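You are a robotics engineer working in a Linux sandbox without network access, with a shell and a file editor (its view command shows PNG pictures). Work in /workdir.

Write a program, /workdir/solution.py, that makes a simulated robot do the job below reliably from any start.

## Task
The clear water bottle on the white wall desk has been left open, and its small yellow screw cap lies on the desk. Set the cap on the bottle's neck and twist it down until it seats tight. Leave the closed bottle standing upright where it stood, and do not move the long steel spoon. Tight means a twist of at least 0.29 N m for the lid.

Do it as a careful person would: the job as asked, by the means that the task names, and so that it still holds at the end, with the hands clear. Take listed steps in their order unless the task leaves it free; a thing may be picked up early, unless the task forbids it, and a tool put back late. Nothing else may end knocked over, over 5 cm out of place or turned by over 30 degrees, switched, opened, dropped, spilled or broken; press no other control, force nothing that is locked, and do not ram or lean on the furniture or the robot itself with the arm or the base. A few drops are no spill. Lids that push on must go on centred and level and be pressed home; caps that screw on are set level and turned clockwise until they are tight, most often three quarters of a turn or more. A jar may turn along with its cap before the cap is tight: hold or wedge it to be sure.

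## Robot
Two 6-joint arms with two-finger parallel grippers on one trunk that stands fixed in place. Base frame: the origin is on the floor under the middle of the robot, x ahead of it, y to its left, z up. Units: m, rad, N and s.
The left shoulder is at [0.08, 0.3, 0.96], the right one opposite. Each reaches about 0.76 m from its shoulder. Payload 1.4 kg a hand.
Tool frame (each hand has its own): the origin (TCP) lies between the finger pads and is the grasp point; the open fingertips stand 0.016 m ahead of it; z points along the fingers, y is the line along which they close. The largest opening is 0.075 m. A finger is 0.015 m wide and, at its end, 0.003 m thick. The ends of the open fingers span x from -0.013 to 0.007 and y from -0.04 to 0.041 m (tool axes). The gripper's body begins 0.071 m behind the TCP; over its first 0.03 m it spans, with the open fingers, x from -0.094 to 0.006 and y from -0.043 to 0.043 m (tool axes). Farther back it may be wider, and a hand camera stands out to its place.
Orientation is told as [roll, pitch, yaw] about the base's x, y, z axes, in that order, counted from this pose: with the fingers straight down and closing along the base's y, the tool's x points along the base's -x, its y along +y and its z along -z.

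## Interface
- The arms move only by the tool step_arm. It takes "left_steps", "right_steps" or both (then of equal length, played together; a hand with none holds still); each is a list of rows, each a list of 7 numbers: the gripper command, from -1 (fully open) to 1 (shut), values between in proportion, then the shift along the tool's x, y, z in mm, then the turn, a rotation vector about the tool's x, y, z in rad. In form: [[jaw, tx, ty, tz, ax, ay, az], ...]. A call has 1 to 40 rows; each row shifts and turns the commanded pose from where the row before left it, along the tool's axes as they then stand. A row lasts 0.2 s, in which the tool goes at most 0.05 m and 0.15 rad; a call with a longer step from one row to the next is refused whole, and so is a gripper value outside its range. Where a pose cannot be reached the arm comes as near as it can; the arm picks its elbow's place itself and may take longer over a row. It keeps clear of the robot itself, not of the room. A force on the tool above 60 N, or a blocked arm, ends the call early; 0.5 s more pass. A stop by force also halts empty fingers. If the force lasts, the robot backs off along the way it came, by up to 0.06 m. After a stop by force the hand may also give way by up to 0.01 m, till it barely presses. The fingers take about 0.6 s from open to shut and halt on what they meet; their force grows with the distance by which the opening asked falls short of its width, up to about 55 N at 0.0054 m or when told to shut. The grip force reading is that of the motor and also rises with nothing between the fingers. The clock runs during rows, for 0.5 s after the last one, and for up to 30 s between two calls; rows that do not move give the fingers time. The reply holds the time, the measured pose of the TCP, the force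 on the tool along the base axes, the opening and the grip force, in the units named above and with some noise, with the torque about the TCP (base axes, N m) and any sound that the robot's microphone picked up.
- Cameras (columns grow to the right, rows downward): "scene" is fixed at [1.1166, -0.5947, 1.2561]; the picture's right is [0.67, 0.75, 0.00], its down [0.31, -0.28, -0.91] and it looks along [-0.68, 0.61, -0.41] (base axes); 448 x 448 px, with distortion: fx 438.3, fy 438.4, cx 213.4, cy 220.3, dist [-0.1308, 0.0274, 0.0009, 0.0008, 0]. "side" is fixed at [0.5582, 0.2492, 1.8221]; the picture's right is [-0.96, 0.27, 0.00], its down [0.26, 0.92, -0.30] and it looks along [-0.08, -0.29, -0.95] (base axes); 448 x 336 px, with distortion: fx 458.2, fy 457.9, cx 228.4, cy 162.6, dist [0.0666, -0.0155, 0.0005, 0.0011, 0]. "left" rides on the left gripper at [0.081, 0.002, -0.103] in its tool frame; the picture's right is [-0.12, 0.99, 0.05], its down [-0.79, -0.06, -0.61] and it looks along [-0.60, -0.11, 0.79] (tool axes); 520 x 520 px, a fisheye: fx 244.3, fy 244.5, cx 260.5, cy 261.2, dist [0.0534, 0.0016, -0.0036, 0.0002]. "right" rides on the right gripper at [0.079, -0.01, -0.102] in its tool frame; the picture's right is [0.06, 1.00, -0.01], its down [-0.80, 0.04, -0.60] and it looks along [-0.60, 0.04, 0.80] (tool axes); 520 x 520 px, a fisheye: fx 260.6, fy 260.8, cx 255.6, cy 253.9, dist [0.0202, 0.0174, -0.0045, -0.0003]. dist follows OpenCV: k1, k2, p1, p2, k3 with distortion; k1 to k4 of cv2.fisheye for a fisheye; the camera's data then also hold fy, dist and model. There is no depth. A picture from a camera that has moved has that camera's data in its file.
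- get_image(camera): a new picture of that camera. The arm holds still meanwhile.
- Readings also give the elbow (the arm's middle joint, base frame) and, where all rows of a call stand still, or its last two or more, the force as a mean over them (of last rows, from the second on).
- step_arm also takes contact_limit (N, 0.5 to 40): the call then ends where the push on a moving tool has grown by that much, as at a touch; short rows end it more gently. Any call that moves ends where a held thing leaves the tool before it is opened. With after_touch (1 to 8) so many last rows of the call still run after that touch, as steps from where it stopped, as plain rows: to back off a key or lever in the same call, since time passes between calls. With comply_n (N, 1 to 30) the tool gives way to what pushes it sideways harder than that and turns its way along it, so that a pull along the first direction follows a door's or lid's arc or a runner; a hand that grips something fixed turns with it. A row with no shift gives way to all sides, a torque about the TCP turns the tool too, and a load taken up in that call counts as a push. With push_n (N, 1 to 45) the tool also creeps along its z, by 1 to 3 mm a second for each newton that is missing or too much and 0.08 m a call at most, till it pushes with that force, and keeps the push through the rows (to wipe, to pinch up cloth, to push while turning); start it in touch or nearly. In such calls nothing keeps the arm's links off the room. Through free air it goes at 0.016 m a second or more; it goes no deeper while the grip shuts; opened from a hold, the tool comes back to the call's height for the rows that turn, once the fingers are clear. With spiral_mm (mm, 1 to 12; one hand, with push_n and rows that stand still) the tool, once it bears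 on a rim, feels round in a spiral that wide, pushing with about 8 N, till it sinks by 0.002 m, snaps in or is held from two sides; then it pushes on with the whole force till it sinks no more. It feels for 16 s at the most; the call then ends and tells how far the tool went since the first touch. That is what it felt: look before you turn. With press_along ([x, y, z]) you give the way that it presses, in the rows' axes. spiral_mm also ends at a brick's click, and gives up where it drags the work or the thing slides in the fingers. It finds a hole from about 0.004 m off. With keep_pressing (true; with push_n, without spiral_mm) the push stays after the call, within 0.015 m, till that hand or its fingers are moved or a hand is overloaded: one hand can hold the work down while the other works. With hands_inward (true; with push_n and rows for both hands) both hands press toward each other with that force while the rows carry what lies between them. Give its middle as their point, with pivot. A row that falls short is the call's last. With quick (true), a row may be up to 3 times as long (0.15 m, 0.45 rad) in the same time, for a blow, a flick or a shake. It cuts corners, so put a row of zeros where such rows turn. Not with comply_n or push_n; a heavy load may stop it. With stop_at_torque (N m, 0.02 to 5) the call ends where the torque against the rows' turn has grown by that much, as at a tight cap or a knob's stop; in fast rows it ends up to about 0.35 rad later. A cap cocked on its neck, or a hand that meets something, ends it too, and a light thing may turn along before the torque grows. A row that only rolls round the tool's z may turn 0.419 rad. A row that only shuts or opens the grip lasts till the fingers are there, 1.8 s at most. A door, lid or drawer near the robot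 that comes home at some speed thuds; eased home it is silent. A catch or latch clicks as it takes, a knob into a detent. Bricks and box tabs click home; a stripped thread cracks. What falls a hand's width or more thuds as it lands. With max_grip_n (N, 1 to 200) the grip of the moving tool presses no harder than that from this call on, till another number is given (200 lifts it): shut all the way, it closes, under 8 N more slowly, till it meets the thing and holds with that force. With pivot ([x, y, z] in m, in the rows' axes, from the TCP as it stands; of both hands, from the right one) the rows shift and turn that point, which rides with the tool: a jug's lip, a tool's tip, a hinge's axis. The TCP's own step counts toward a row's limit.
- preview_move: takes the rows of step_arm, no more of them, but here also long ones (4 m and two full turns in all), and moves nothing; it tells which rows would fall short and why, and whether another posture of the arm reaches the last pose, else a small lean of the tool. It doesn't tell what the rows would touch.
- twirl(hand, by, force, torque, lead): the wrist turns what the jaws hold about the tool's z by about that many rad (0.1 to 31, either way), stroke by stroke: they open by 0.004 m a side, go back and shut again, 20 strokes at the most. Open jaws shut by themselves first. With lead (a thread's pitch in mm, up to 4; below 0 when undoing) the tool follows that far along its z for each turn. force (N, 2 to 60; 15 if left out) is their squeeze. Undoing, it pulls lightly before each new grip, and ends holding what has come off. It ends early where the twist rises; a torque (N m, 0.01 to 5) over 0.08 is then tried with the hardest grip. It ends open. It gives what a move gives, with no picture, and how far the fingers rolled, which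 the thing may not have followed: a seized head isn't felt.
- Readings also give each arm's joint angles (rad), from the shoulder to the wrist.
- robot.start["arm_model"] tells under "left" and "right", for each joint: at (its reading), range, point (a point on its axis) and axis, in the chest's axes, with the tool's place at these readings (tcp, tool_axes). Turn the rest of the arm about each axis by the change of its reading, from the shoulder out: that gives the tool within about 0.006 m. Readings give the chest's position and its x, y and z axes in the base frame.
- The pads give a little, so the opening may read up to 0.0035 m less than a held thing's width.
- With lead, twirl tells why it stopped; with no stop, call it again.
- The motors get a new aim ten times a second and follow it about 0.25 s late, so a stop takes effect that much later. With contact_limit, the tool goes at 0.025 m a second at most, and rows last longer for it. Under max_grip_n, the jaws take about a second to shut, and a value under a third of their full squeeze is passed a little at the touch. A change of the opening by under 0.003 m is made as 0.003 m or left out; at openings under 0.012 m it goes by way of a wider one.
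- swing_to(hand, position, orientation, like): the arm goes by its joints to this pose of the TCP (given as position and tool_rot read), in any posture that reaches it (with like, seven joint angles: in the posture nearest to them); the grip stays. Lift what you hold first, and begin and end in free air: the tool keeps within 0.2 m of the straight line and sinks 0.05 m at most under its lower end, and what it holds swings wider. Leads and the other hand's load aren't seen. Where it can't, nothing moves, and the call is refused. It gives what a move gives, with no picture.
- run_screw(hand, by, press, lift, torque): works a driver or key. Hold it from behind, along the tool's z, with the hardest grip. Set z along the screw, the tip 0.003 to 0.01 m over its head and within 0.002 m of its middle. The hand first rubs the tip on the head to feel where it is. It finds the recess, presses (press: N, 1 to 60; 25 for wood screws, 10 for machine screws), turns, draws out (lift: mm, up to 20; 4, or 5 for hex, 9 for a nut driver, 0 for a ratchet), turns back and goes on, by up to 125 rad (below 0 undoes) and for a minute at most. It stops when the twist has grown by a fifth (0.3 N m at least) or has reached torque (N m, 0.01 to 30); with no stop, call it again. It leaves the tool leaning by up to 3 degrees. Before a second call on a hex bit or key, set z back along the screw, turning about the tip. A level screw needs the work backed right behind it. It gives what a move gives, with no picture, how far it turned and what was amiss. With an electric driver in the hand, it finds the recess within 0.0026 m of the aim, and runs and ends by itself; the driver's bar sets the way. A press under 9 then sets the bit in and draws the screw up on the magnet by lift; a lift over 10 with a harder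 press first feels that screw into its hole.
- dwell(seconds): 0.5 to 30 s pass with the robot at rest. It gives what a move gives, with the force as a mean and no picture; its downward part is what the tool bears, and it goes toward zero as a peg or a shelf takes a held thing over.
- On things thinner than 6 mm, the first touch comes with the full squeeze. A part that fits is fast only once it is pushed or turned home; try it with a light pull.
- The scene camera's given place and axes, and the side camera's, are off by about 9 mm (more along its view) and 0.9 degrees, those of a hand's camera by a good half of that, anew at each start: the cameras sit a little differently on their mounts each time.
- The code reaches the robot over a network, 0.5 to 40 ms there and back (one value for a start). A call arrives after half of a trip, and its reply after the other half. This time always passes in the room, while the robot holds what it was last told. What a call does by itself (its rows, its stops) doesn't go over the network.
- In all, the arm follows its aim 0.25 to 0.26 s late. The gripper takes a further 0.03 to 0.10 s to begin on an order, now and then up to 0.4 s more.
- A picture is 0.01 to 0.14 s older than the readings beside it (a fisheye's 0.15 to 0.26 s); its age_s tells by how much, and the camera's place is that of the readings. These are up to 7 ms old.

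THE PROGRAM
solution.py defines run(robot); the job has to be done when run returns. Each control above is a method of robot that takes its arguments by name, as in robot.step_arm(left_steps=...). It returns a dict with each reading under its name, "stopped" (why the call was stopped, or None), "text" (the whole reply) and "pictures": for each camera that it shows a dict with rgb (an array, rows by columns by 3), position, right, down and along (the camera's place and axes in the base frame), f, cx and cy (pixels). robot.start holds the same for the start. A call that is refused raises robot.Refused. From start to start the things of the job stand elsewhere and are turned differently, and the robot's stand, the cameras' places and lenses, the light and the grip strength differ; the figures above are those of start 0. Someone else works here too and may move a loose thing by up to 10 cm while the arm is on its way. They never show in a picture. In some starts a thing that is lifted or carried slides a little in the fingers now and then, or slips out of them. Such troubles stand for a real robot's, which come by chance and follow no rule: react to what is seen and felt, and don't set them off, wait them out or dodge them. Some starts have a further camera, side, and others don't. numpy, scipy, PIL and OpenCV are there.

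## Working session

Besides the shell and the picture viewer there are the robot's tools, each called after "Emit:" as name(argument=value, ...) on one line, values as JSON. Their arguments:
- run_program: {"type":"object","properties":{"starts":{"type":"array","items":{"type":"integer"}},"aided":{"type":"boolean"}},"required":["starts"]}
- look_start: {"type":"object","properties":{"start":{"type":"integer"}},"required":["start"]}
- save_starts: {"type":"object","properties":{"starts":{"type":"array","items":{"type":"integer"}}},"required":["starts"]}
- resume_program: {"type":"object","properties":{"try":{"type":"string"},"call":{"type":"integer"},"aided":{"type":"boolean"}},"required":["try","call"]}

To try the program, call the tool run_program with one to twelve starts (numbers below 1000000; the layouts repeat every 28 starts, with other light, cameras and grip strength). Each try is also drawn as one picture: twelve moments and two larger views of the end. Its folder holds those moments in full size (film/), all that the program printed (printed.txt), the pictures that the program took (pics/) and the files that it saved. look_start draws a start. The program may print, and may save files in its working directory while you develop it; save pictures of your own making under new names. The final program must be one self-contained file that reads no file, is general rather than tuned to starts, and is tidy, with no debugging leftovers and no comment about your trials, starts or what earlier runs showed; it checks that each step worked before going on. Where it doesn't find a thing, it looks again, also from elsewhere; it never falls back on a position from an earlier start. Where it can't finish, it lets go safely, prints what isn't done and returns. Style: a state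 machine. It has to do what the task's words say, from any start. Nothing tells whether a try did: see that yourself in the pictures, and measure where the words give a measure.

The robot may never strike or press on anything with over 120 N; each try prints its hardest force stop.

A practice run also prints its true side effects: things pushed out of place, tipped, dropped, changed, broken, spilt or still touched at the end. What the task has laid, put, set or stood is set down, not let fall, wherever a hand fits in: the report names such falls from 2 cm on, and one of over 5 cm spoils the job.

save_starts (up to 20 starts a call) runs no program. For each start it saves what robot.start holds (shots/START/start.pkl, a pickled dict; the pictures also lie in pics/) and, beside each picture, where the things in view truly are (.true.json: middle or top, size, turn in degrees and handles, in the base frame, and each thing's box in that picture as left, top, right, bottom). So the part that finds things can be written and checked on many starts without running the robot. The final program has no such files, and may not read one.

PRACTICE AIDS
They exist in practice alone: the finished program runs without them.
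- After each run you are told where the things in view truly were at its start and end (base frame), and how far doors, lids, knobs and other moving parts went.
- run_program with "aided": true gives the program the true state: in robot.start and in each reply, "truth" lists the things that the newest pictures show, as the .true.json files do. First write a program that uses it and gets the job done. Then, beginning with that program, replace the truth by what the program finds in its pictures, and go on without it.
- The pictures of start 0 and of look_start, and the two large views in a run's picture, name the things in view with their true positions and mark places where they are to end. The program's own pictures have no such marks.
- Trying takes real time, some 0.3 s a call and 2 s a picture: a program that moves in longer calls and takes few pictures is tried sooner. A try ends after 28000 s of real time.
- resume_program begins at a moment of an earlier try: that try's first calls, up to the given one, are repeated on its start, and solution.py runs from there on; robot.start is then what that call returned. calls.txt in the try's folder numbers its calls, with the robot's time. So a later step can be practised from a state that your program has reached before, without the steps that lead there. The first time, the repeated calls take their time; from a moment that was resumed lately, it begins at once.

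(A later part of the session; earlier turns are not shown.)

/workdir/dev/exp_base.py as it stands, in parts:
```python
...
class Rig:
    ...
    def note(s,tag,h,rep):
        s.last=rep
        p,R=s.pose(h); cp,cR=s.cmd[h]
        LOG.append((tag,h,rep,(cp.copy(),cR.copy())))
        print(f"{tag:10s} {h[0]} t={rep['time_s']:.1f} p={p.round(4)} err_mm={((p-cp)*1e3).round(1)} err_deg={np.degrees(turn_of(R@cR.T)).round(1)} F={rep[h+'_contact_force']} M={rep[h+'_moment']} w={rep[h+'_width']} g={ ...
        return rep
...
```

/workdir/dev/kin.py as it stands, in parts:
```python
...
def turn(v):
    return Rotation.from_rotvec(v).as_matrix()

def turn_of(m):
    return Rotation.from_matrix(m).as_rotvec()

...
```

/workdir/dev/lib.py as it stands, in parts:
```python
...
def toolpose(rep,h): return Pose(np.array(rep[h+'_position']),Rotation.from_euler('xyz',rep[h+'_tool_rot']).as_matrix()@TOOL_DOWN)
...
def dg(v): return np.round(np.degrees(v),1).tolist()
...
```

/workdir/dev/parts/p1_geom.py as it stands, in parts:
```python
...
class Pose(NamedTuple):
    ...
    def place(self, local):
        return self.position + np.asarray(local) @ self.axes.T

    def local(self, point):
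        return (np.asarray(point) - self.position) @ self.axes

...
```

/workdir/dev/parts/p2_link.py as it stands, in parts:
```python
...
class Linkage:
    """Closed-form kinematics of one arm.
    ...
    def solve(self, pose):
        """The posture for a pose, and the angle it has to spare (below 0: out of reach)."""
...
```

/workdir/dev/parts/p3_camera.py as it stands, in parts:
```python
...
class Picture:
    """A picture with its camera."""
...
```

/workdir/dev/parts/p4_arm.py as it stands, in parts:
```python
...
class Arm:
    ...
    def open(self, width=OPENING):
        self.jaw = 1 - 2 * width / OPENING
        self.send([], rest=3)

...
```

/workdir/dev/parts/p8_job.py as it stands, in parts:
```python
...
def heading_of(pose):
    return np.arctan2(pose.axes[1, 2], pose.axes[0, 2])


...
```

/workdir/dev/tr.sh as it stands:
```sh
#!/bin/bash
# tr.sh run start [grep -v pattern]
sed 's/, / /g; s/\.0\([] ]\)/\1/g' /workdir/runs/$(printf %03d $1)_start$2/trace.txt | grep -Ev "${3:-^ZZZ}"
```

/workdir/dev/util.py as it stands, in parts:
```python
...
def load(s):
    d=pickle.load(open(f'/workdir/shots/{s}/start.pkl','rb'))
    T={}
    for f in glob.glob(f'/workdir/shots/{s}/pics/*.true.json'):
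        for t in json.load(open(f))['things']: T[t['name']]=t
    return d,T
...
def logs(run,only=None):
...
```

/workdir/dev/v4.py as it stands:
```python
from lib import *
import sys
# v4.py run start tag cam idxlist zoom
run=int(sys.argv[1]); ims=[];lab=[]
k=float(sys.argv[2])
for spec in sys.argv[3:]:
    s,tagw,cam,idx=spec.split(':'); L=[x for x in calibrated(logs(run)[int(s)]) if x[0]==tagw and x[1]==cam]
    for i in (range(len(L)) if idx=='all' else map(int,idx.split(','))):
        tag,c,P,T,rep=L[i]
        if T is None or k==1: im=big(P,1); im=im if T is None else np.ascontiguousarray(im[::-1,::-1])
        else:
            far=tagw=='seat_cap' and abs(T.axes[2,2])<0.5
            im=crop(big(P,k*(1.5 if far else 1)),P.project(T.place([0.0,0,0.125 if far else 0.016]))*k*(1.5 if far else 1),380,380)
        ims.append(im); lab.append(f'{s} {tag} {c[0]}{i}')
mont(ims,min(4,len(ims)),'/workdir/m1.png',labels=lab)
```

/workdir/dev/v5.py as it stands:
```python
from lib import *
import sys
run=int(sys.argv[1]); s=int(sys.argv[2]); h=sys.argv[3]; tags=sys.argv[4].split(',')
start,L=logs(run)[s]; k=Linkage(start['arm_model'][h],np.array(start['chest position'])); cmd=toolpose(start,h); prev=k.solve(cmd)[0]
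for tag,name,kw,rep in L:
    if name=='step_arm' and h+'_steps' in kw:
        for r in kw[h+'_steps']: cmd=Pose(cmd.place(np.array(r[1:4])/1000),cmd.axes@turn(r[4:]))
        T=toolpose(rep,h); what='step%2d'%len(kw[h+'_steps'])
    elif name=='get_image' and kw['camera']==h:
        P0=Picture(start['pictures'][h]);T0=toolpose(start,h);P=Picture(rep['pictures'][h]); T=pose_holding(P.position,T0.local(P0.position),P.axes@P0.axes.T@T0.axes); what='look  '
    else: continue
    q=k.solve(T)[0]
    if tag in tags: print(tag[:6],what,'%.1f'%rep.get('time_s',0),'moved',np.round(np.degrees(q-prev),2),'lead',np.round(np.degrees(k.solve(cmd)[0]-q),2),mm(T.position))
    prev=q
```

```bash
cd /workdir; for s in 60 61 65 66 67 68; do echo == $s; dev/tr.sh 16 $s | grep -E '^  twist|^  gauge' | tail -n 8 | cut -c1-220; done
```

```text
== 60
  gauge [0 0.4 24.7] T: b[436 304 841] t0 y-68 | lid[0 1 25.5] t1 y-55.0
  gauge [0.5 -0.3 12.5] T: b[437 305 842] t1 y-68 | lid[2 0 13.5] t1 y-55.0
  twist 8 9 7 11 8 12 6 10 10 | 22.3 [0.3 -0.8 0.2] 0.0303 T: b[437 304 842] t1 y-69 | lid[3 1 13.5] t1 y-78.0
  twist 4 8 7 4 10 15 12 10 10 7 11 7 8 10 8 13 7 8 8 9 6 5 | 77.1 [1 -1.3 -1] 0.0304 T: b[437 304 841] t1 y-69 | lid[1 -1 13.5] t1 y-131.0
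  twist 11 10 9 11 11 9 11 10 12 7 7 9 10 2 10 10 15 9 7 9 3 9 | 132.1 [0.1 -1.1 -1.3] 0.0304 T: b[437 304 841] t1 y-69 | lid[1 -1 12.5] t1 y174.0
  twist 8 3 10 10 11 9 7 5 9 6 17 11 9 5 10 9 12 9 8 6 5 9 | 187 [0.3 -0.3 -1.4] 0.0306 T: b[437 304 841] t1 y-69 | lid[1 -1 12.5] t1 y120.0
  twist 9 9 9 8 13 10 8 13 7 9 7 5 5 4 11 9 9 7 8 6 11 7 | 242.3 [-0.8 -0.5 -1.5] 0.0307 T: b[437 304 841] t1 y-69 | lid[1 0 11.5] t1 y64.0
  twist 7 8 12 8 8 11 12 12 13 13 12 17 30 44 45 42 62 61 82 | 282.3 [1.4 -0.5 -1] 0.0307 T: b[437 303 842] t1 y-74 | lid[2 0 10.5] t1 y28.0
== 61
  gauge [-0.3 0.1 20.3] T: b[503 270 852] t0 y63 | lid[0 0 20.5] t3 y-58.0
  gauge [0.3 -0.2 12.8] T: b[504 270 852] t2 y64 | lid[4 0 14.5] t2 y-58.0
  twist 7 8 9 12 3 4 7 8 10 | 21.6 [0.7 -1.8 0.6] 0.0304 T: b[505 269 852] t2 y64 | lid[3 1 13.5] t2 y-80.0
  twist 6 9 9 14 -1 9 10 0 8 9 6 6 9 10 9 3 9 10 9 6 11 6 | 75.2 [2.6 -2.1 0.6] 0.0305 T: b[506 269 852] t2 y64 | lid[4 -1 13.5] t2 y-136.0
  twist 5 9 7 6 12 9 9 8 6 12 6 11 11 9 11 12 10 11 5 8 8 11 | 129.5 [0.4 -2 0.3] 0.0304 T: b[505 269 852] t2 y64 | lid[3 -1 12.5] t2 y169.0
  twist 8 3 10 7 9 7 11 9 12 9 10 10 9 8 9 13 7 14 4 8 8 12 | 183.7 [0.6 -1.6 0.1] 0.0305 T: b[505 269 852] t2 y64 | lid[3 -2 11.5] t2 y115.0
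  twist 6 5 5 1 5 4 8 8 7 9 7 7 9 11 15 14 9 6 7 11 8 8 | 238.2 [0.5 -1.7 0.4] 0.0306 T: b[505 269 852] t1 y65 | lid[2 -2 11.5] t1 y60.0
  twist 9 4 8 14 9 10 21 15 14 13 18 52 64 | 267.2 [1.1 -0.2 0.3] 0.0306 T: b[505 269 852] t1 y64 | lid[2 -1 10.5] t1 y32.0
== 65
  gauge [0.9 -0.8 12.1] T: b[563 174 842] t1 y87 | lid[2 1 14.5] t1 y-103.0
  twist 14 19 12 15 10 12 14 3 15 | 22 [-1 1.6 0.3] 0.0306 T: b[564 173 842] t1 y87 | lid[1 1 13.5] t1 y-125.0
  twist 9 13 19 18 14 16 14 7 14 16 13 14 6 19 21 10 26 24 12 14 19 17 | 76 [-1.7 2.9 -1.1] 0.0306 T: b[564 172 842] t1 y87 | lid[-1 2 13.5] t1 y-179.0
  twist 13 4 7 23 17 11 13 13 19 21 25 16 13 19 25 13 24 19 14 16 19 23 | 129.5 [-1 3.4 -1.4] 0.0306 T: b[564 172 842] t1 y87 | lid[-1 1 12.5] t1 y127.0
  twist 10 16 21 20 18 18 18 24 15 24 | 154.1 [-1 1.8 -0.4] 0.0304 T: b[564 172 842] t0 y87 | lid[0 0 12.5] t0 y102.0
  twist 5 16 8 17 11 14 16 15 14 16 14 18 13 10 13 20 16 18 13 21 20 18 | 208.3 [-1 2.3 -1.3] 0.0306 T: b[564 171 842] t0 y87 | lid[0 0 11.5] t1 y49.0
  twist 12 12 10 18 14 12 9 21 13 20 14 17 17 14 15 29 25 29 34 50 37 50 40 | 261.7 [0.5 0.1 -0.7] 0.0304 T: b[565 170 842] t1 y87 | lid[0 0 11.5] t1 y-5.0
  twist 27 41 40 36 43 40 48 60 74 | 274.2 [1.7 1.1 -0.7] 0.0306 T: b[567 169 842] t0 y85 | lid[0 0 10.5] t0 y-15.0
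== 66
  gauge [0.4 0.4 24.9] T: b[544 217 843] t0 y121 | lid[1 1 25.5] t3 y-67.0
  gauge [0.5 -0.4 13.2] T: b[544 218 844] t2 y121 | lid[3 0 13.5] t2 y-66.0
  twist 17 17 7 13 16 11 8 17 13 | 21.6 [0.3 -0.9 2.1] 0.0304 T: b[544 217 844] t2 y120 | lid[3 -1 13.5] t2 y-89.0
  twist 6 7 6 8 7 10 11 10 8 6 6 7 3 8 16 14 12 14 12 13 12 5 | 76.3 [1.3 -3.3 3.4] 0.0302 T: b[544 217 844] t2 y121 | lid[3 -2 13.5] t2 y-143.0
  twist 7 8 7 13 6 8 12 10 9 7 7 14 8 12 7 12 9 7 10 13 11 9 | 130.9 [1.3 -3.4 3] 0.0304 T: b[544 217 844] t2 y121 | lid[1 -3 12.5] t2 y163.0
  twist 10 8 14 10 11 9 8 16 8 7 14 9 11 9 8 11 4 8 10 17 13 9 | 185.4 [1.6 -2.7 3.4] 0.0308 T: b[544 217 844] t2 y121 | lid[1 -4 11.5] t2 y110.0
  twist 4 5 3 9 7 11 9 10 16 14 5 14 11 10 9 19 6 11 8 13 16 14 | 239.7 [1.7 -0.8 3.2] 0.0308 T: b[544 217 844] t2 y121 | lid[1 -4 11.5] t2 y55.0
  twist 12 5 8 13 17 8 9 15 14 16 17 15 18 56 71 | 274.6 [2.5 -0.9 1.3] 0.0308 T: b[546 216 844] t2 y120 | lid[1 -3 10.5] t2 y21.0
== 67
  gauge [0.9 -0.2 22.1] T: b[462 267 838] t0 y13 | lid[1 0 22.5] t3 y-60.0
  gauge [0.3 -0 13] T: b[461 266 839] t2 y13 | lid[3 3 14.5] t3 y-60.0
  twist 12 8 9 12 12 8 11 9 14 | 21.8 [-0.4 -0.2 -2.2] 0.0304 T: b[461 266 839] t2 y13 | lid[3 2 13.5] t2 y-82.0
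  twist 3 3 0 5 6 14 14 10 8 9 10 8 8 14 7 13 17 10 7 15 15 11 | 76.1 [1.3 0.6 -5.5] 0.0305 T: b[462 265 839] t2 y12 | lid[4 1 13.5] t2 y-136.0
  twist 14 13 5 10 8 11 6 13 12 7 8 8 12 9 9 12 8 7 15 14 12 10 | 131 [-0.4 2.2 -5.4] 0.0305 T: b[462 265 839] t2 y13 | lid[2 0 12.5] t1 y170.0
  twist 4 5 5 10 10 14 10 14 9 12 19 8 10 8 9 15 15 13 13 7 9 9 | 185.9 [-1.5 1.1 -5.1] 0.0305 T: b[461 265 839] t1 y13 | lid[2 0 11.5] t1 y117.0
  twist 10 4 8 6 4 11 8 14 11 15 17 6 6 10 8 17 17 17 9 7 11 6 | 240.9 [-0.3 0.8 -5.2] 0.0305 T: b[461 266 839] t1 y13 | lid[2 -1 11.5] t1 y65.0
  twist 9 10 4 6 6 7 11 11 14 12 17 16 13 11 60 58 77 | 278.7 [0.6 3.6 -2.8] 0.0306 T: b[462 265 839] t1 y12 | lid[2 0 10.5] t1 y28.0
== 68
  gauge [0.4 -0.5 25.9] T: b[498 192 839] t0 y64 | lid[0 -1 26.5] t1 y-112.0
  gauge [0 -0.1 12.6] T: b[496 191 840] t2 y64 | lid[3 0 13.5] t2 y-112.0
  twist 12 14 13 14 14 16 16 13 16 | 22.6 [-0.6 -0.5 0.3] 0.0307 T: b[497 191 840] t1 y64 | lid[2 0 13.5] t1 y-135.0
  twist 14 8 9 9 8 9 8 13 12 10 12 4 9 11 18 12 11 12 20 19 14 9 | 76.8 [1.5 1.1 1.1] 0.0307 T: b[499 189 840] t1 y64 | lid[2 -2 12.5] t1 y171.0
  twist 8 10 10 13 5 11 15 19 11 11 13 8 12 10 17 21 11 16 18 12 10 11 | 131.8 [0.2 1.2 1] 0.0307 T: b[501 187 840] t1 y64 | lid[1 -1 12.5] t1 y116.0
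  twist 17 7 8 8 6 12 15 12 12 9 13 13 12 15 16 12 9 16 15 18 18 16 | 186.6 [-1.2 0 1.1] 0.0307 T: b[501 186 840] t1 y64 | lid[0 -2 11.5] t1 y60.0
  twist 10 5 13 7 11 12 7 8 12 16 18 9 16 12 19 13 10 18 13 18 19 13 | 241.2 [-0.2 1.7 0.9] 0.0307 T: b[502 186 840] t1 y64 | lid[-1 -2 10.5] t2 y5.0
  twist 7 15 14 12 14 13 14 19 23 22 25 42 62 73 | 272.4 [1.7 0.9 0.6] 0.0308 T: b[504 184 839] t1 y62 | lid[0 -1 11.5] t0 y-25.0
```

```bash
cd /workdir/dev; sed -i 's/logs(run)\[int(s)\]/logs(run,int(s))[int(s)]/' v4.py; sed -i 's/logs(run)\[s\]/logs(run,s)[s]/' v5.py; cat > v6.py <<'E'
from lib import *
import sys
run=int(sys.argv[1]); s=int(sys.argv[2]); n=int(sys.argv[3])
start,L=logs(run,s)[s]
h,f=('left','right') if s%28!=24 else ('right','left')
k=Linkage(start['arm_model'][h],np.array(start['chest position'])); cmd=toolpose(start,h); out=[]; prev=k.solve(cmd)[0]
for tag,name,kw,rep in L:
    if name=='step_arm' and h+'_steps' in kw:
        for r in kw[h+'_steps']: cmd=Pose(cmd.place(np.array(r[1:4])/1000),cmd.axes@turn(r[4:]))
        T=toolpose(rep,h); F=toolpose(rep,f); q=k.solve(T)[0]
        if tag=='twist':
            tr={t['name']:t for t in rep.get('truth',[])}
            out.append(' '.join(map(str,['%.1f'%rep['time_s'],'hd %.1f lag %.1f'%(np.degrees(heading_of(T)),np.degrees(turn_of(T.axes@cmd.axes.T)[2])),'dq',dg(q-prev),'F',rep[h+'_contact_force'],'M',rep[h+'_moment'],'| far %.2f'%np.degrees(heading_of(F)),rep[f+'_contact_force'],rep[f+'_moment'][2]])).replace(', ',' '))
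        prev=q
print('\n'.join(out[-n:]))
E
python v6.py 16 65 26; echo; python v6.py 16 66 10; python v4.py 16 1 66:bring_cap:right:0,1 65:bring_cap:right:0 65:regrip:left:6
```

```text
397.5 hd -43.5 lag 0.8 dq [0.3 -0.8 1.4 -1.5 -1.7 -2.7] F [-6.9 1.6 0.3] M [-0.04 -0.04 0.1] | far 42.88 [-1.3 -1.9 0.6] 0.04
398.2 hd -46.0 lag 0.9 dq [0.4 -0.7 1.2 -1.4 -1.6 -2.4] F [-5.9 0.0 -0.3] M [0.0 -0.03 0.13] | far 42.88 [-1.5 -1.3 0.1] -0.06
398.9 hd -48.2 lag 1.1 dq [0.3 -0.6 1.0 -1.2 -1.4 -2.4] F [-6.1 0.8 0.4] M [0.01 0.03 0.13] | far 42.88 [-0.7 -1.6 0.5] -0.07
399.7 hd -50.6 lag 1.2 dq [0.3 -0.9 1.5 -1.6 -1.4 -2.5] F [-6.2 1.8 -0.2] M [-0.01 0.08 0.1] | far 42.88 [-1.0 -0.7 0.5] -0.04
400.4 hd -52.9 lag 1.4 dq [0.3 -0.8 1.4 -1.5 -1.4 -2.4] F [-6.1 0.9 0.4] M [-0.05 0.09 0.11] | far 42.88 [-1.1 -1.1 0.6] -0.08
401.1 hd -55.3 lag 1.4 dq [0.4 -0.8 1.3 -1.6 -1.5 -2.7] F [-5.6 -0.2 0.8] M [-0.02 0.17 0.24] | far 42.88 [-1.4 -0.9 0.9] -0.11
401.8 hd -57.9 lag 1.4 dq [0.3 -1.4 2.5 -2.6 -1.3 -2.8] F [-3.7 0.4 1.0] M [-0.02 0.07 0.22] | far 42.88 [-0.5 -0.2 -0.1] -0.13
402.5 hd -60.1 lag 1.6 dq [0.2 -1.1 1.8 -2.0 -1.1 -2.5] F [-7.5 0.2 -0.3] M [0.02 0.07 0.23] | far 42.76 [-1.9 -0.1 0.8] -0.1
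403.2 hd -62.8 lag 1.5 dq [0.3 -1.4 2.6 -2.7 -1.3 -3.0] F [-6.9 0.2 0.2] M [0.02 0.09 0.28] | far 42.76 [-1.7 -2.2 -0.6] -0.09
404.0 hd -65.5 lag 1.6 dq [0.3 -1.7 3.0 -3.0 -1.1 -3.0] F [-12.1 0.1 0.1] M [0.05 -0.02 0.39] | far 42.88 [-0.9 -1.1 1.3] -0.12
404.7 hd -66.4 lag 2.3 dq [-0.2 -0.7 1.3 -1.1 -0.2 -1.0] F [-7.5 0.9 -0.3] M [-0.01 0.15 0.32] | far 42.77 [-0.6 -0.8 0.6] -0.21
405.4 hd -68.5 lag 2.2 dq [0.5 -1.4 2.4 -2.5 -1.1 -2.8] F [-13.3 -1.0 0.7] M [0.02 0.07 0.36] | far 42.65 [-2.5 -1.0 -0.6] -0.21
406.1 hd -70.3 lag 2.3 dq [-0.2 -1.4 2.7 -2.4 -0.4 -1.7] F [-7.9 0.1 -0.2] M [-0.02 0.12 0.34] | far 42.55 [-2.1 -0.7 0.2] -0.19
407.4 hd -70.1 lag 0.3 dq [0.0 -0.0 0.2 -0.0 0.1 0.2] F [-3.9 0.3 1.0] M [-0.08 0.03 0.03] | far 42.49 [0.6 -1.1 0.0] -0.02
408.7 hd -69.8 lag 0.3 dq [0.0 0.1 -0.1 0.3 0.0 -0.0] F [1.4 -0.1 0.7] M [0.0 -0.03 0.06] | far 42.50 [-1.0 -0.4 -0.2] -0.08
418.8 hd -17.6 lag 1.6 dq [0.5 -0.0 -0.1 0.3 -1.2 -1.1] F [6.6 -1.5 4.8] M [0.03 0.28 0.28] | far 42.26 [-1.7 -0.9 0.3] -0.3
419.5 hd -19.7 lag 1.9 dq [0.4 -0.0 -0.1 0.1 -1.6 -2.1] F [0.0 -1.0 2.1] M [0.03 0.17 0.4] | far 42.26 [-2.1 -1.3 -0.1] -0.3
420.2 hd -20.7 lag 2.3 dq [0.2 0.0 -0.1 0.1 -0.7 -0.8] F [0.2 -1.2 0.8] M [0.0 0.09 0.39] | far 42.26 [-1.4 -0.7 0.2] -0.3
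420.9 hd -22.5 lag 2.0 dq [0.3 -0.1 0.2 -0.2 -1.3 -1.3] F [-3.6 0.4 0.0] M [0.03 0.14 0.35] | far 42.26 [-1.0 -1.2 0.1] -0.29
421.6 hd -24.7 lag 2.4 dq [0.3 0.0 -0.1 -0.0 -1.6 -1.9] F [-2.1 -1.0 1.6] M [-0.02 0.15 0.41] | far 42.25 [-2.2 -1.4 0.7] -0.26
422.5 hd -26.5 lag 2.1 dq [0.4 -0.3 0.4 -0.4 -1.3 -1.4] F [-10.3 0.7 0.9] M [-0.01 -0.02 0.35] | far 42.25 [-1.6 -0.8 0.9] -0.26
423.2 hd -27.2 lag 2.8 dq [-0.0 0.1 -0.0 0.0 -0.4 -0.6] F [-3.7 -0.4 1.2] M [-0.04 0.26 0.46] | far 42.08 [-2.0 -1.5 -0.2] -0.33
423.9 hd -28.1 lag 3.3 dq [0.3 -0.3 0.3 -0.1 -0.8 -0.5] F [-8.2 0.4 -0.2] M [0.04 0.14 0.56] | far 41.79 [-1.5 -1.0 0.4] -0.49
424.6 hd -28.8 lag 4.0 dq [0.1 -0.1 0.1 -0.2 -0.5 -0.5] F [-9.5 1.1 -0.4] M [0.03 0.1 0.7] | far 41.56 [-1.8 -0.2 0.5] -0.52
425.9 hd -28.5 lag 0.7 dq [-0.0 0.0 0.0 0.0 0.2 0.6] F [-1.7 0.0 1.1] M [0.04 -0.08 0.19] | far 41.56 [-0.3 -1.2 -0.1] -0.15
427.2 hd -28.5 lag 0.7 dq [0.0 0.0 -0.0 0.0 -0.0 -0.0] F [-0.5 0.3 -0.6] M [-0.01 0.03 0.04] | far 41.56 [-0.8 -1.4 -0.1] -0.13

339.7 hd -30.8 lag 0.8 dq [0.4 -0.5 0.8 -1.0 -1.8 -2.4] F [-7.4 -0.7 -0.5] M [-0.09 0.02 0.11] | far 46.57 [-1.8 -1.4 1.0] -0.1
340.4 hd -33.3 lag 0.9 dq [0.4 -0.6 1.0 -1.1 -1.8 -2.3] F [-5.5 0.0 -0.4] M [-0.13 0.03 0.11] | far 46.69 [-2.5 -2.4 0.4] -0.1
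341.1 hd -36.0 lag 0.9 dq [0.4 -0.8 1.4 -1.6 -1.8 -2.5] F [-5.6 -0.5 0.4] M [-0.09 0.01 0.13] | far 46.47 [-3.0 -3.6 0.7] -0.1
341.8 hd -38.8 lag 0.8 dq [0.4 -0.8 1.3 -1.5 -1.8 -2.5] F [-6.5 0.0 -0.3] M [-0.12 -0.08 0.14] | far 46.48 [-2.3 -3.4 0.7] -0.02
342.5 hd -41.3 lag 0.8 dq [0.5 -0.7 1.1 -1.4 -1.8 -2.7] F [2.4 -0.9 2.8] M [-0.03 0.07 0.16] | far 46.48 [-3.7 -3.2 -0.7] -0.06
343.2 hd -44.1 lag 0.8 dq [0.4 -0.9 1.5 -1.7 -1.7 -2.5] F [-6.5 -0.4 0.4] M [-0.06 -0.02 0.14] | far 46.48 [-1.9 -2.1 0.7] -0.08
343.9 hd -46.1 lag 1.8 dq [0.3 -1.1 1.9 -1.7 -1.3 -1.4] F [-6.5 -1.8 0.4] M [-0.08 -0.09 0.52] | far 45.92 [-3.3 -2.1 0.2] -0.43
344.8 hd -46.7 lag 2.6 dq [0.1 -0.1 0.1 -0.2 -0.4 -0.5] F [-8.4 -2.3 -0.5] M [0.12 -0.08 0.66] | far 45.63 [-1.6 -0.2 1.1] -0.43
346.1 hd -46.4 lag 0.4 dq [-0.0 0.0 0.0 0.0 0.1 0.5] F [-5.4 -0.9 -0.4] M [0.03 -0.06 0.15] | far 45.57 [-2.5 -0.9 0.5] -0.21
347.4 hd -46.4 lag 0.2 dq [-0.0 -0.1 0.5 -0.3 0.0 -0.2] F [-2.0 0.0 -0.8] M [0.03 0.04 0.04] | far 46.07 [-2.5 -2.7 0.9] -0.08
```

View /workdir/m1.png

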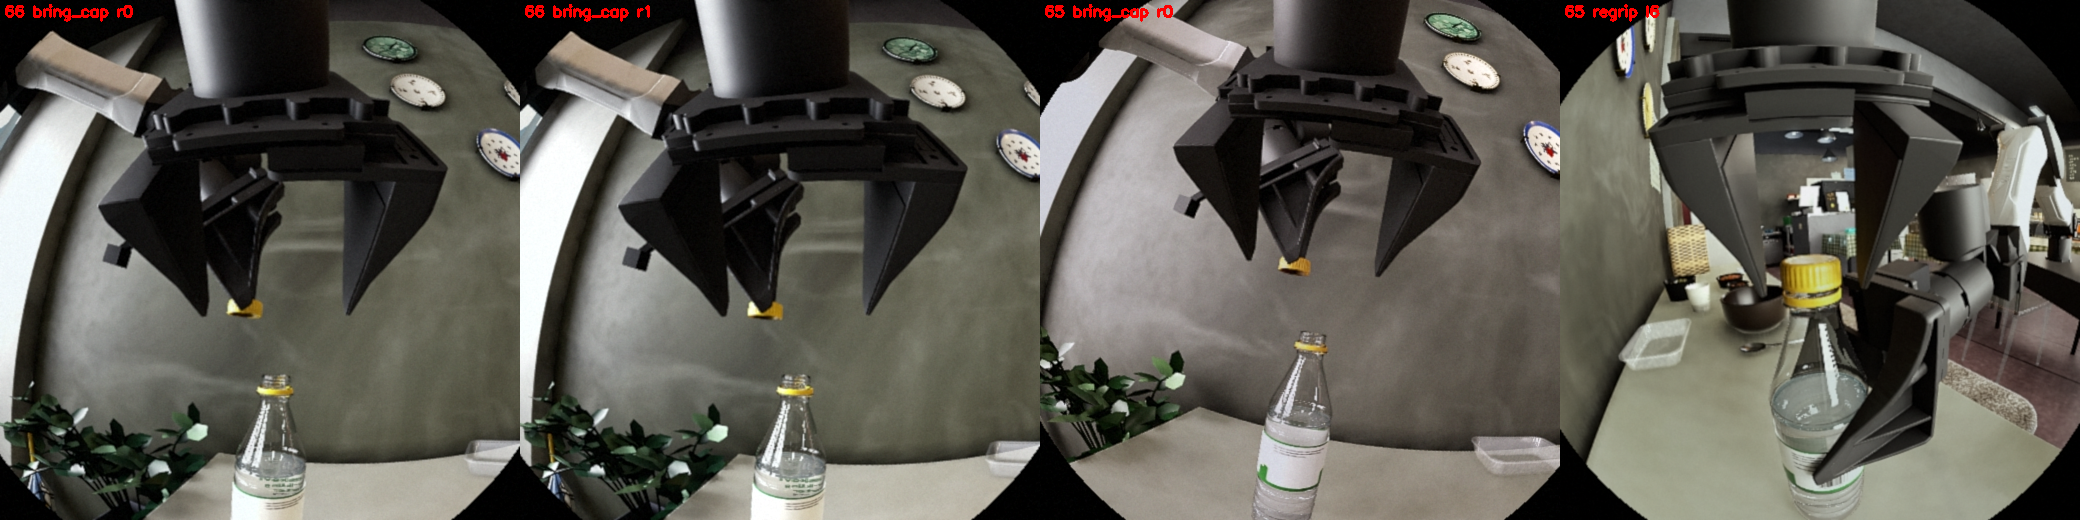

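```bash
cd /workdir; for d in runs/01[456]_start*; do echo -n "$d: "; grep -E '^  twist' $d/trace.txt | tail -n 2 | sed 's/\[.*//' | tr '\n' ' '; echo; done; python - <<'E'
import pickle
for s in (0,9):
    d=pickle.load(open(f'/workdir/shots/{s}/start.pkl','rb'))
    print(list(d)); print(d.get('text','')[:1500])
E
```

```text
runs/014_start23:   twist 4 5 8 3 8 10 15 16 10 12 10 9 8 9 17 9 12 9 11 6 12 11 | 242.0    twist 6 11 13 3 4 6 16 12 7 12 26 56 | 270.1  
runs/014_start24:   twist 13 8 14 11 7 10 15 7 4 10 11 6 9 8 2 8 12 7 7 8 3 4 | 248.6    twist 7 9 6 12 13 14 12 13 16 53 | 272.6  
runs/014_start3:   twist 7 13 11 8 4 8 14 5 11 7 10 16 15 4 4 14 7 9 5 14 12 10 | 243.2    twist 9 4 15 12 15 17 20 25 20 16 21 31 45 75 | 276.2  
runs/014_start7:   twist 10 7 12 9 19 14 12 14 15 13 14 12 15 30 59 | 278.3    twist 35 64 | 280.9  
runs/015_start56:   twist 6 9 5 11 11 3 13 11 9 13 19 10 17 11 9 4 11 11 14 15 19 19 | 242.4    twist 6 9 8 12 10 16 8 8 12 19 12 17 55 61 87 | 275.3  
runs/015_start57:   twist 7 9 10 9 8 10 7 18 9 18 10 9 9 16 14 20 18 7 19 16 15 3 | 241.7    twist 2 6 10 11 6 17 12 17 13 6 23 24 50 46 67 | 274.4  
runs/015_start58:   twist 8 7 7 10 9 7 9 3 9 7 5 10 3 8 11 8 11 17 10 11 12 8 | 243.1    twist 9 14 9 7 17 16 20 18 23 20 28 54 60 73 | 273.5  
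runs/015_start60:   twist 15 10 8 10 15 10 7 9 8 13 12 12 12 8 14 10 15 7 9 7 10 11 | 243.1    twist 5 8 10 13 10 13 13 12 13 17 12 34 46 52 54 34 48 48 56 72 | 282.0  
runs/015_start61:   twist 1 7 5 6 12 7 12 15 10 15 15 15 7 11 9 13 8 4 8 15 8 13 | 242.3    twist 15 14 14 10 13 15 18 15 12 28 50 71 | 270.4  
runs/015_start62:   twist 12 13 4 11 10 10 15 13 17 17 10 9 10 16 16 12 15 8 15 15 18 13 | 244.0    twist 8 11 10 12 16 10 21 22 31 31 32 24 56 73 | 275.8  
runs/015_start64:   twist 3 8 10 10 10 7 7 8 10 9 10 6 6 3 11 4 10 7 8 13 14 8 | 243.9    twist 6 9 6 9 10 11 6 10 11 19 22 52 66 | 273.1  
runs/015_start65: 
runs/015_start66:   twist 6 5 8 8 9 6 14 11 12 9 7 8 12 7 8 12 12 7 13 9 4 14 | 242.8    twist 9 7 8 22 16 15 18 16 15 19 36 52 69 | 271.5  
runs/015_start67:   twist 10 5 7 9 11 5 19 8 8 15 5 18 7 16 17 8 21 7 16 15 14 4 | 295.5    twist 46 46 66 | 298.6  
runs/015_start68:   twist 3 10 5 6 4 13 6 21 11 14 3 13 10 12 8 8 10 7 10 16 12 | 240.0    twist 8 12 13 7 12 3 5 11 8 13 13 15 16 12 19 19 28 25 20 31 77 | 291.3  
runs/015_start69:   twist 10 10 9 18 14 9 16 9 11 13 19 14 25 16 16 29 23 12 26 20 7 17 | 242.0    twist 5 8 11 14 20 24 21 27 31 25 26 38 29 39 36 45 59 77 | 279.8  
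runs/016_start60:   twist 9 9 9 8 13 10 8 13 7 9 7 5 5 4 11 9 9 7 8 6 11 7 | 242.3    twist 7 8 12 8 8 11 12 12 13 13 12 17 30 44 45 42 62 61 82 | 282.3  
runs/016_start61:   twist 6 5 5 1 5 4 8 8 7 9 7 7 9 11 15 14 9 6 7 11 8 8 | 238.2    twist 9 4 8 14 9 10 21 15 14 13 18 52 64 | 267.2  
runs/016_start65:   twist 12 12 10 18 14 12 9 21 13 20 14 17 17 14 15 29 25 29 34 50 37 50 40 | 261.7    twist 27 41 40 36 43 40 48 60 74 | 274.2  
runs/016_start66:   twist 4 5 3 9 7 11 9 10 16 14 5 14 11 10 9 19 6 11 8 13 16 14 | 239.7    twist 12 5 8 13 17 8 9 15 14 16 17 15 18 56 71 | 274.6  
runs/016_start67:   twist 10 4 8 6 4 11 8 14 11 15 17 6 6 10 8 17 17 17 9 7 11 6 | 240.9    twist 9 10 4 6 6 7 11 11 14 12 17 16 13 11 60 58 77 | 278.7  
runs/016_start68:   twist 10 5 13 7 11 12 7 8 12 16 18 9 16 12 19 13 10 18 13 18 19 13 | 241.2    twist 7 15 14 12 14 13 14 19 23 22 25 42 62 73 | 272.4  
['stopped', 'text', 'time_s', 'left_position', 'left_tool_rot', 'left_contact_force', 'left_moment', 'left_width', 'left_grip_force', 'left_joint angles', 'left_elbow', 'right_position', 'right_tool_rot', 'right_contact_force', 'right_moment', 'right_width', 'right_grip_force', 'right_joint angles', 'right_elbow', 'chest position', 'chest axes', 'pictures', 'arm_model']
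time_s: 0.0
left_position: [0.3987, 0.3034, 0.8867]
left_tool_rot: [0.007, -0.007, 0.0]
left_contact_force: [0.7, 0.2, 0.3]
left_moment: [0.02, -0.03, 0.0]
left_width: 0.075
left_grip_force: 0.1
left_joint angles: [-0.005, 0.464, 0.0, 1.623, 1.047, 1.578, -0.005]
left_elbow: [0.198, 0.301, 1.1959]
right_position: [0.3979, -0.2998, 0.8855]
right_tool_rot: [-0.006, -0.007, 0.009]
right_contact_force: [-0.6, -0.2, 0.0]
right_moment: [0.01, 0.0, 0.03]
right_width: 0.075
right_grip_force: 0.0
right_joint angles: [0.003, 0.463, 0.0, 1.63, 1.042, 1.576, -0.005]
right_elbow: [0.198, -0.2991, 1.196]
chest position: [-0.0001, 0.0, 0.9598]
chest axes: [[1.0, 0.0, 0.0], [0.0, 1.0, 0.0], [0.0, 0.0, 1.0]]
['stopped', 'text', 'time_s', 'left_position', 'left_tool_rot', 'left_contact_force', 'left_moment', 'left_width', 'left_grip_force', 'left_joint angles', 'left_elbow', 'right_position', 'right_tool_rot', 'right_contact_force', 'right_moment', 'right_width', 'right_grip_force', 'right_joint angles', 'right_elbow', 'chest position', 'chest axes', 'pictures', 'arm_model']
time_s: 0.0
left_position: [0.3967, 0.3014, 0.8846]
left_tool_rot: [-0.007, 0.0, 0.002]
left_contact_force: [-0.8, 0.6, -0.2]
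left_moment: [0.0, -0.02, -0.01]
left_width: 0.0749
left_grip_force: 0.1
left_joint angles: [-0.007, 0.466, 0.0, 1.63, 1.045, 1.564, -0.005]
left_elbow: [0.1989, 0.301, 1.1959]
right_position: [0.3958, -0.3032, 0.884]
right_tool_rot: [-0.007, 0.005, 0.002]
right_contact_force: [-0.1, 0.6, 0.1]
right_moment: [0.0, -0.01, 0.0]
right_width: 0.0749
right_grip_force: 0.0
right_joint angles: [-0.005, 0.468, 0.0, 1.63, 1.047, 1.578, -0.005]
right_elbow: [0.199, -0.3011, 1.196]
chest position: [0.0, -0.0002, 0.9601]
chest axes: [[1.0, 0.0, 0.0], [0.0, 1.0, 0.0], [0.0, 0.0, 1.0]]
```

```bash
cd /workdir/dev; cat > t34.py <<'E'
from lib import *
rows=[]
for s in range(40):
    d,T=load(s)
    for h in ('left','right'):
        P=Picture(d['pictures'][h]); t=toolpose(d,h); A=t.axes.T@P.axes; p=t.local(P.position)
        rows.append([np.degrees(np.arctan2(-A[0,2],A[2,2])),np.degrees(np.arcsin(A[1,2])),*(p*1000),P.focal[0]])
rows=np.array(rows); print(rows.min(0).round(1),rows.mean(0).round(1),rows.max(0).round(1),rows.std(0).round(1))
for s,l in logs(16,[65,66]).items():
    d=l[0]; h='right'
    P=Picture(d['pictures'][h]); t=toolpose(d,h); A=t.axes.T@P.axes; p=t.local(P.position)
    print(s,np.round([np.degrees(np.arctan2(-A[0,2],A[2,2])),np.degrees(np.arcsin(A[1,2])),*(p*1000),P.focal[0]],1))
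E
python t34.py
```

```text
[  32.5   -7.2   74.6  -13.6 -106.5  232.5] [  37.7    0.6   81.2   -0.2 -102.6  253.5] [ 42.5   7.   88.2  13.5 -99.4 276.7] [ 3.   3.8  3.1  8.7  2.  10.7]
65 [  34.8    0.8   84.8   -7.6 -102.7  262.7]
66 [  41.2    6.4   75.1   -8.5 -100.5  264.7]
```

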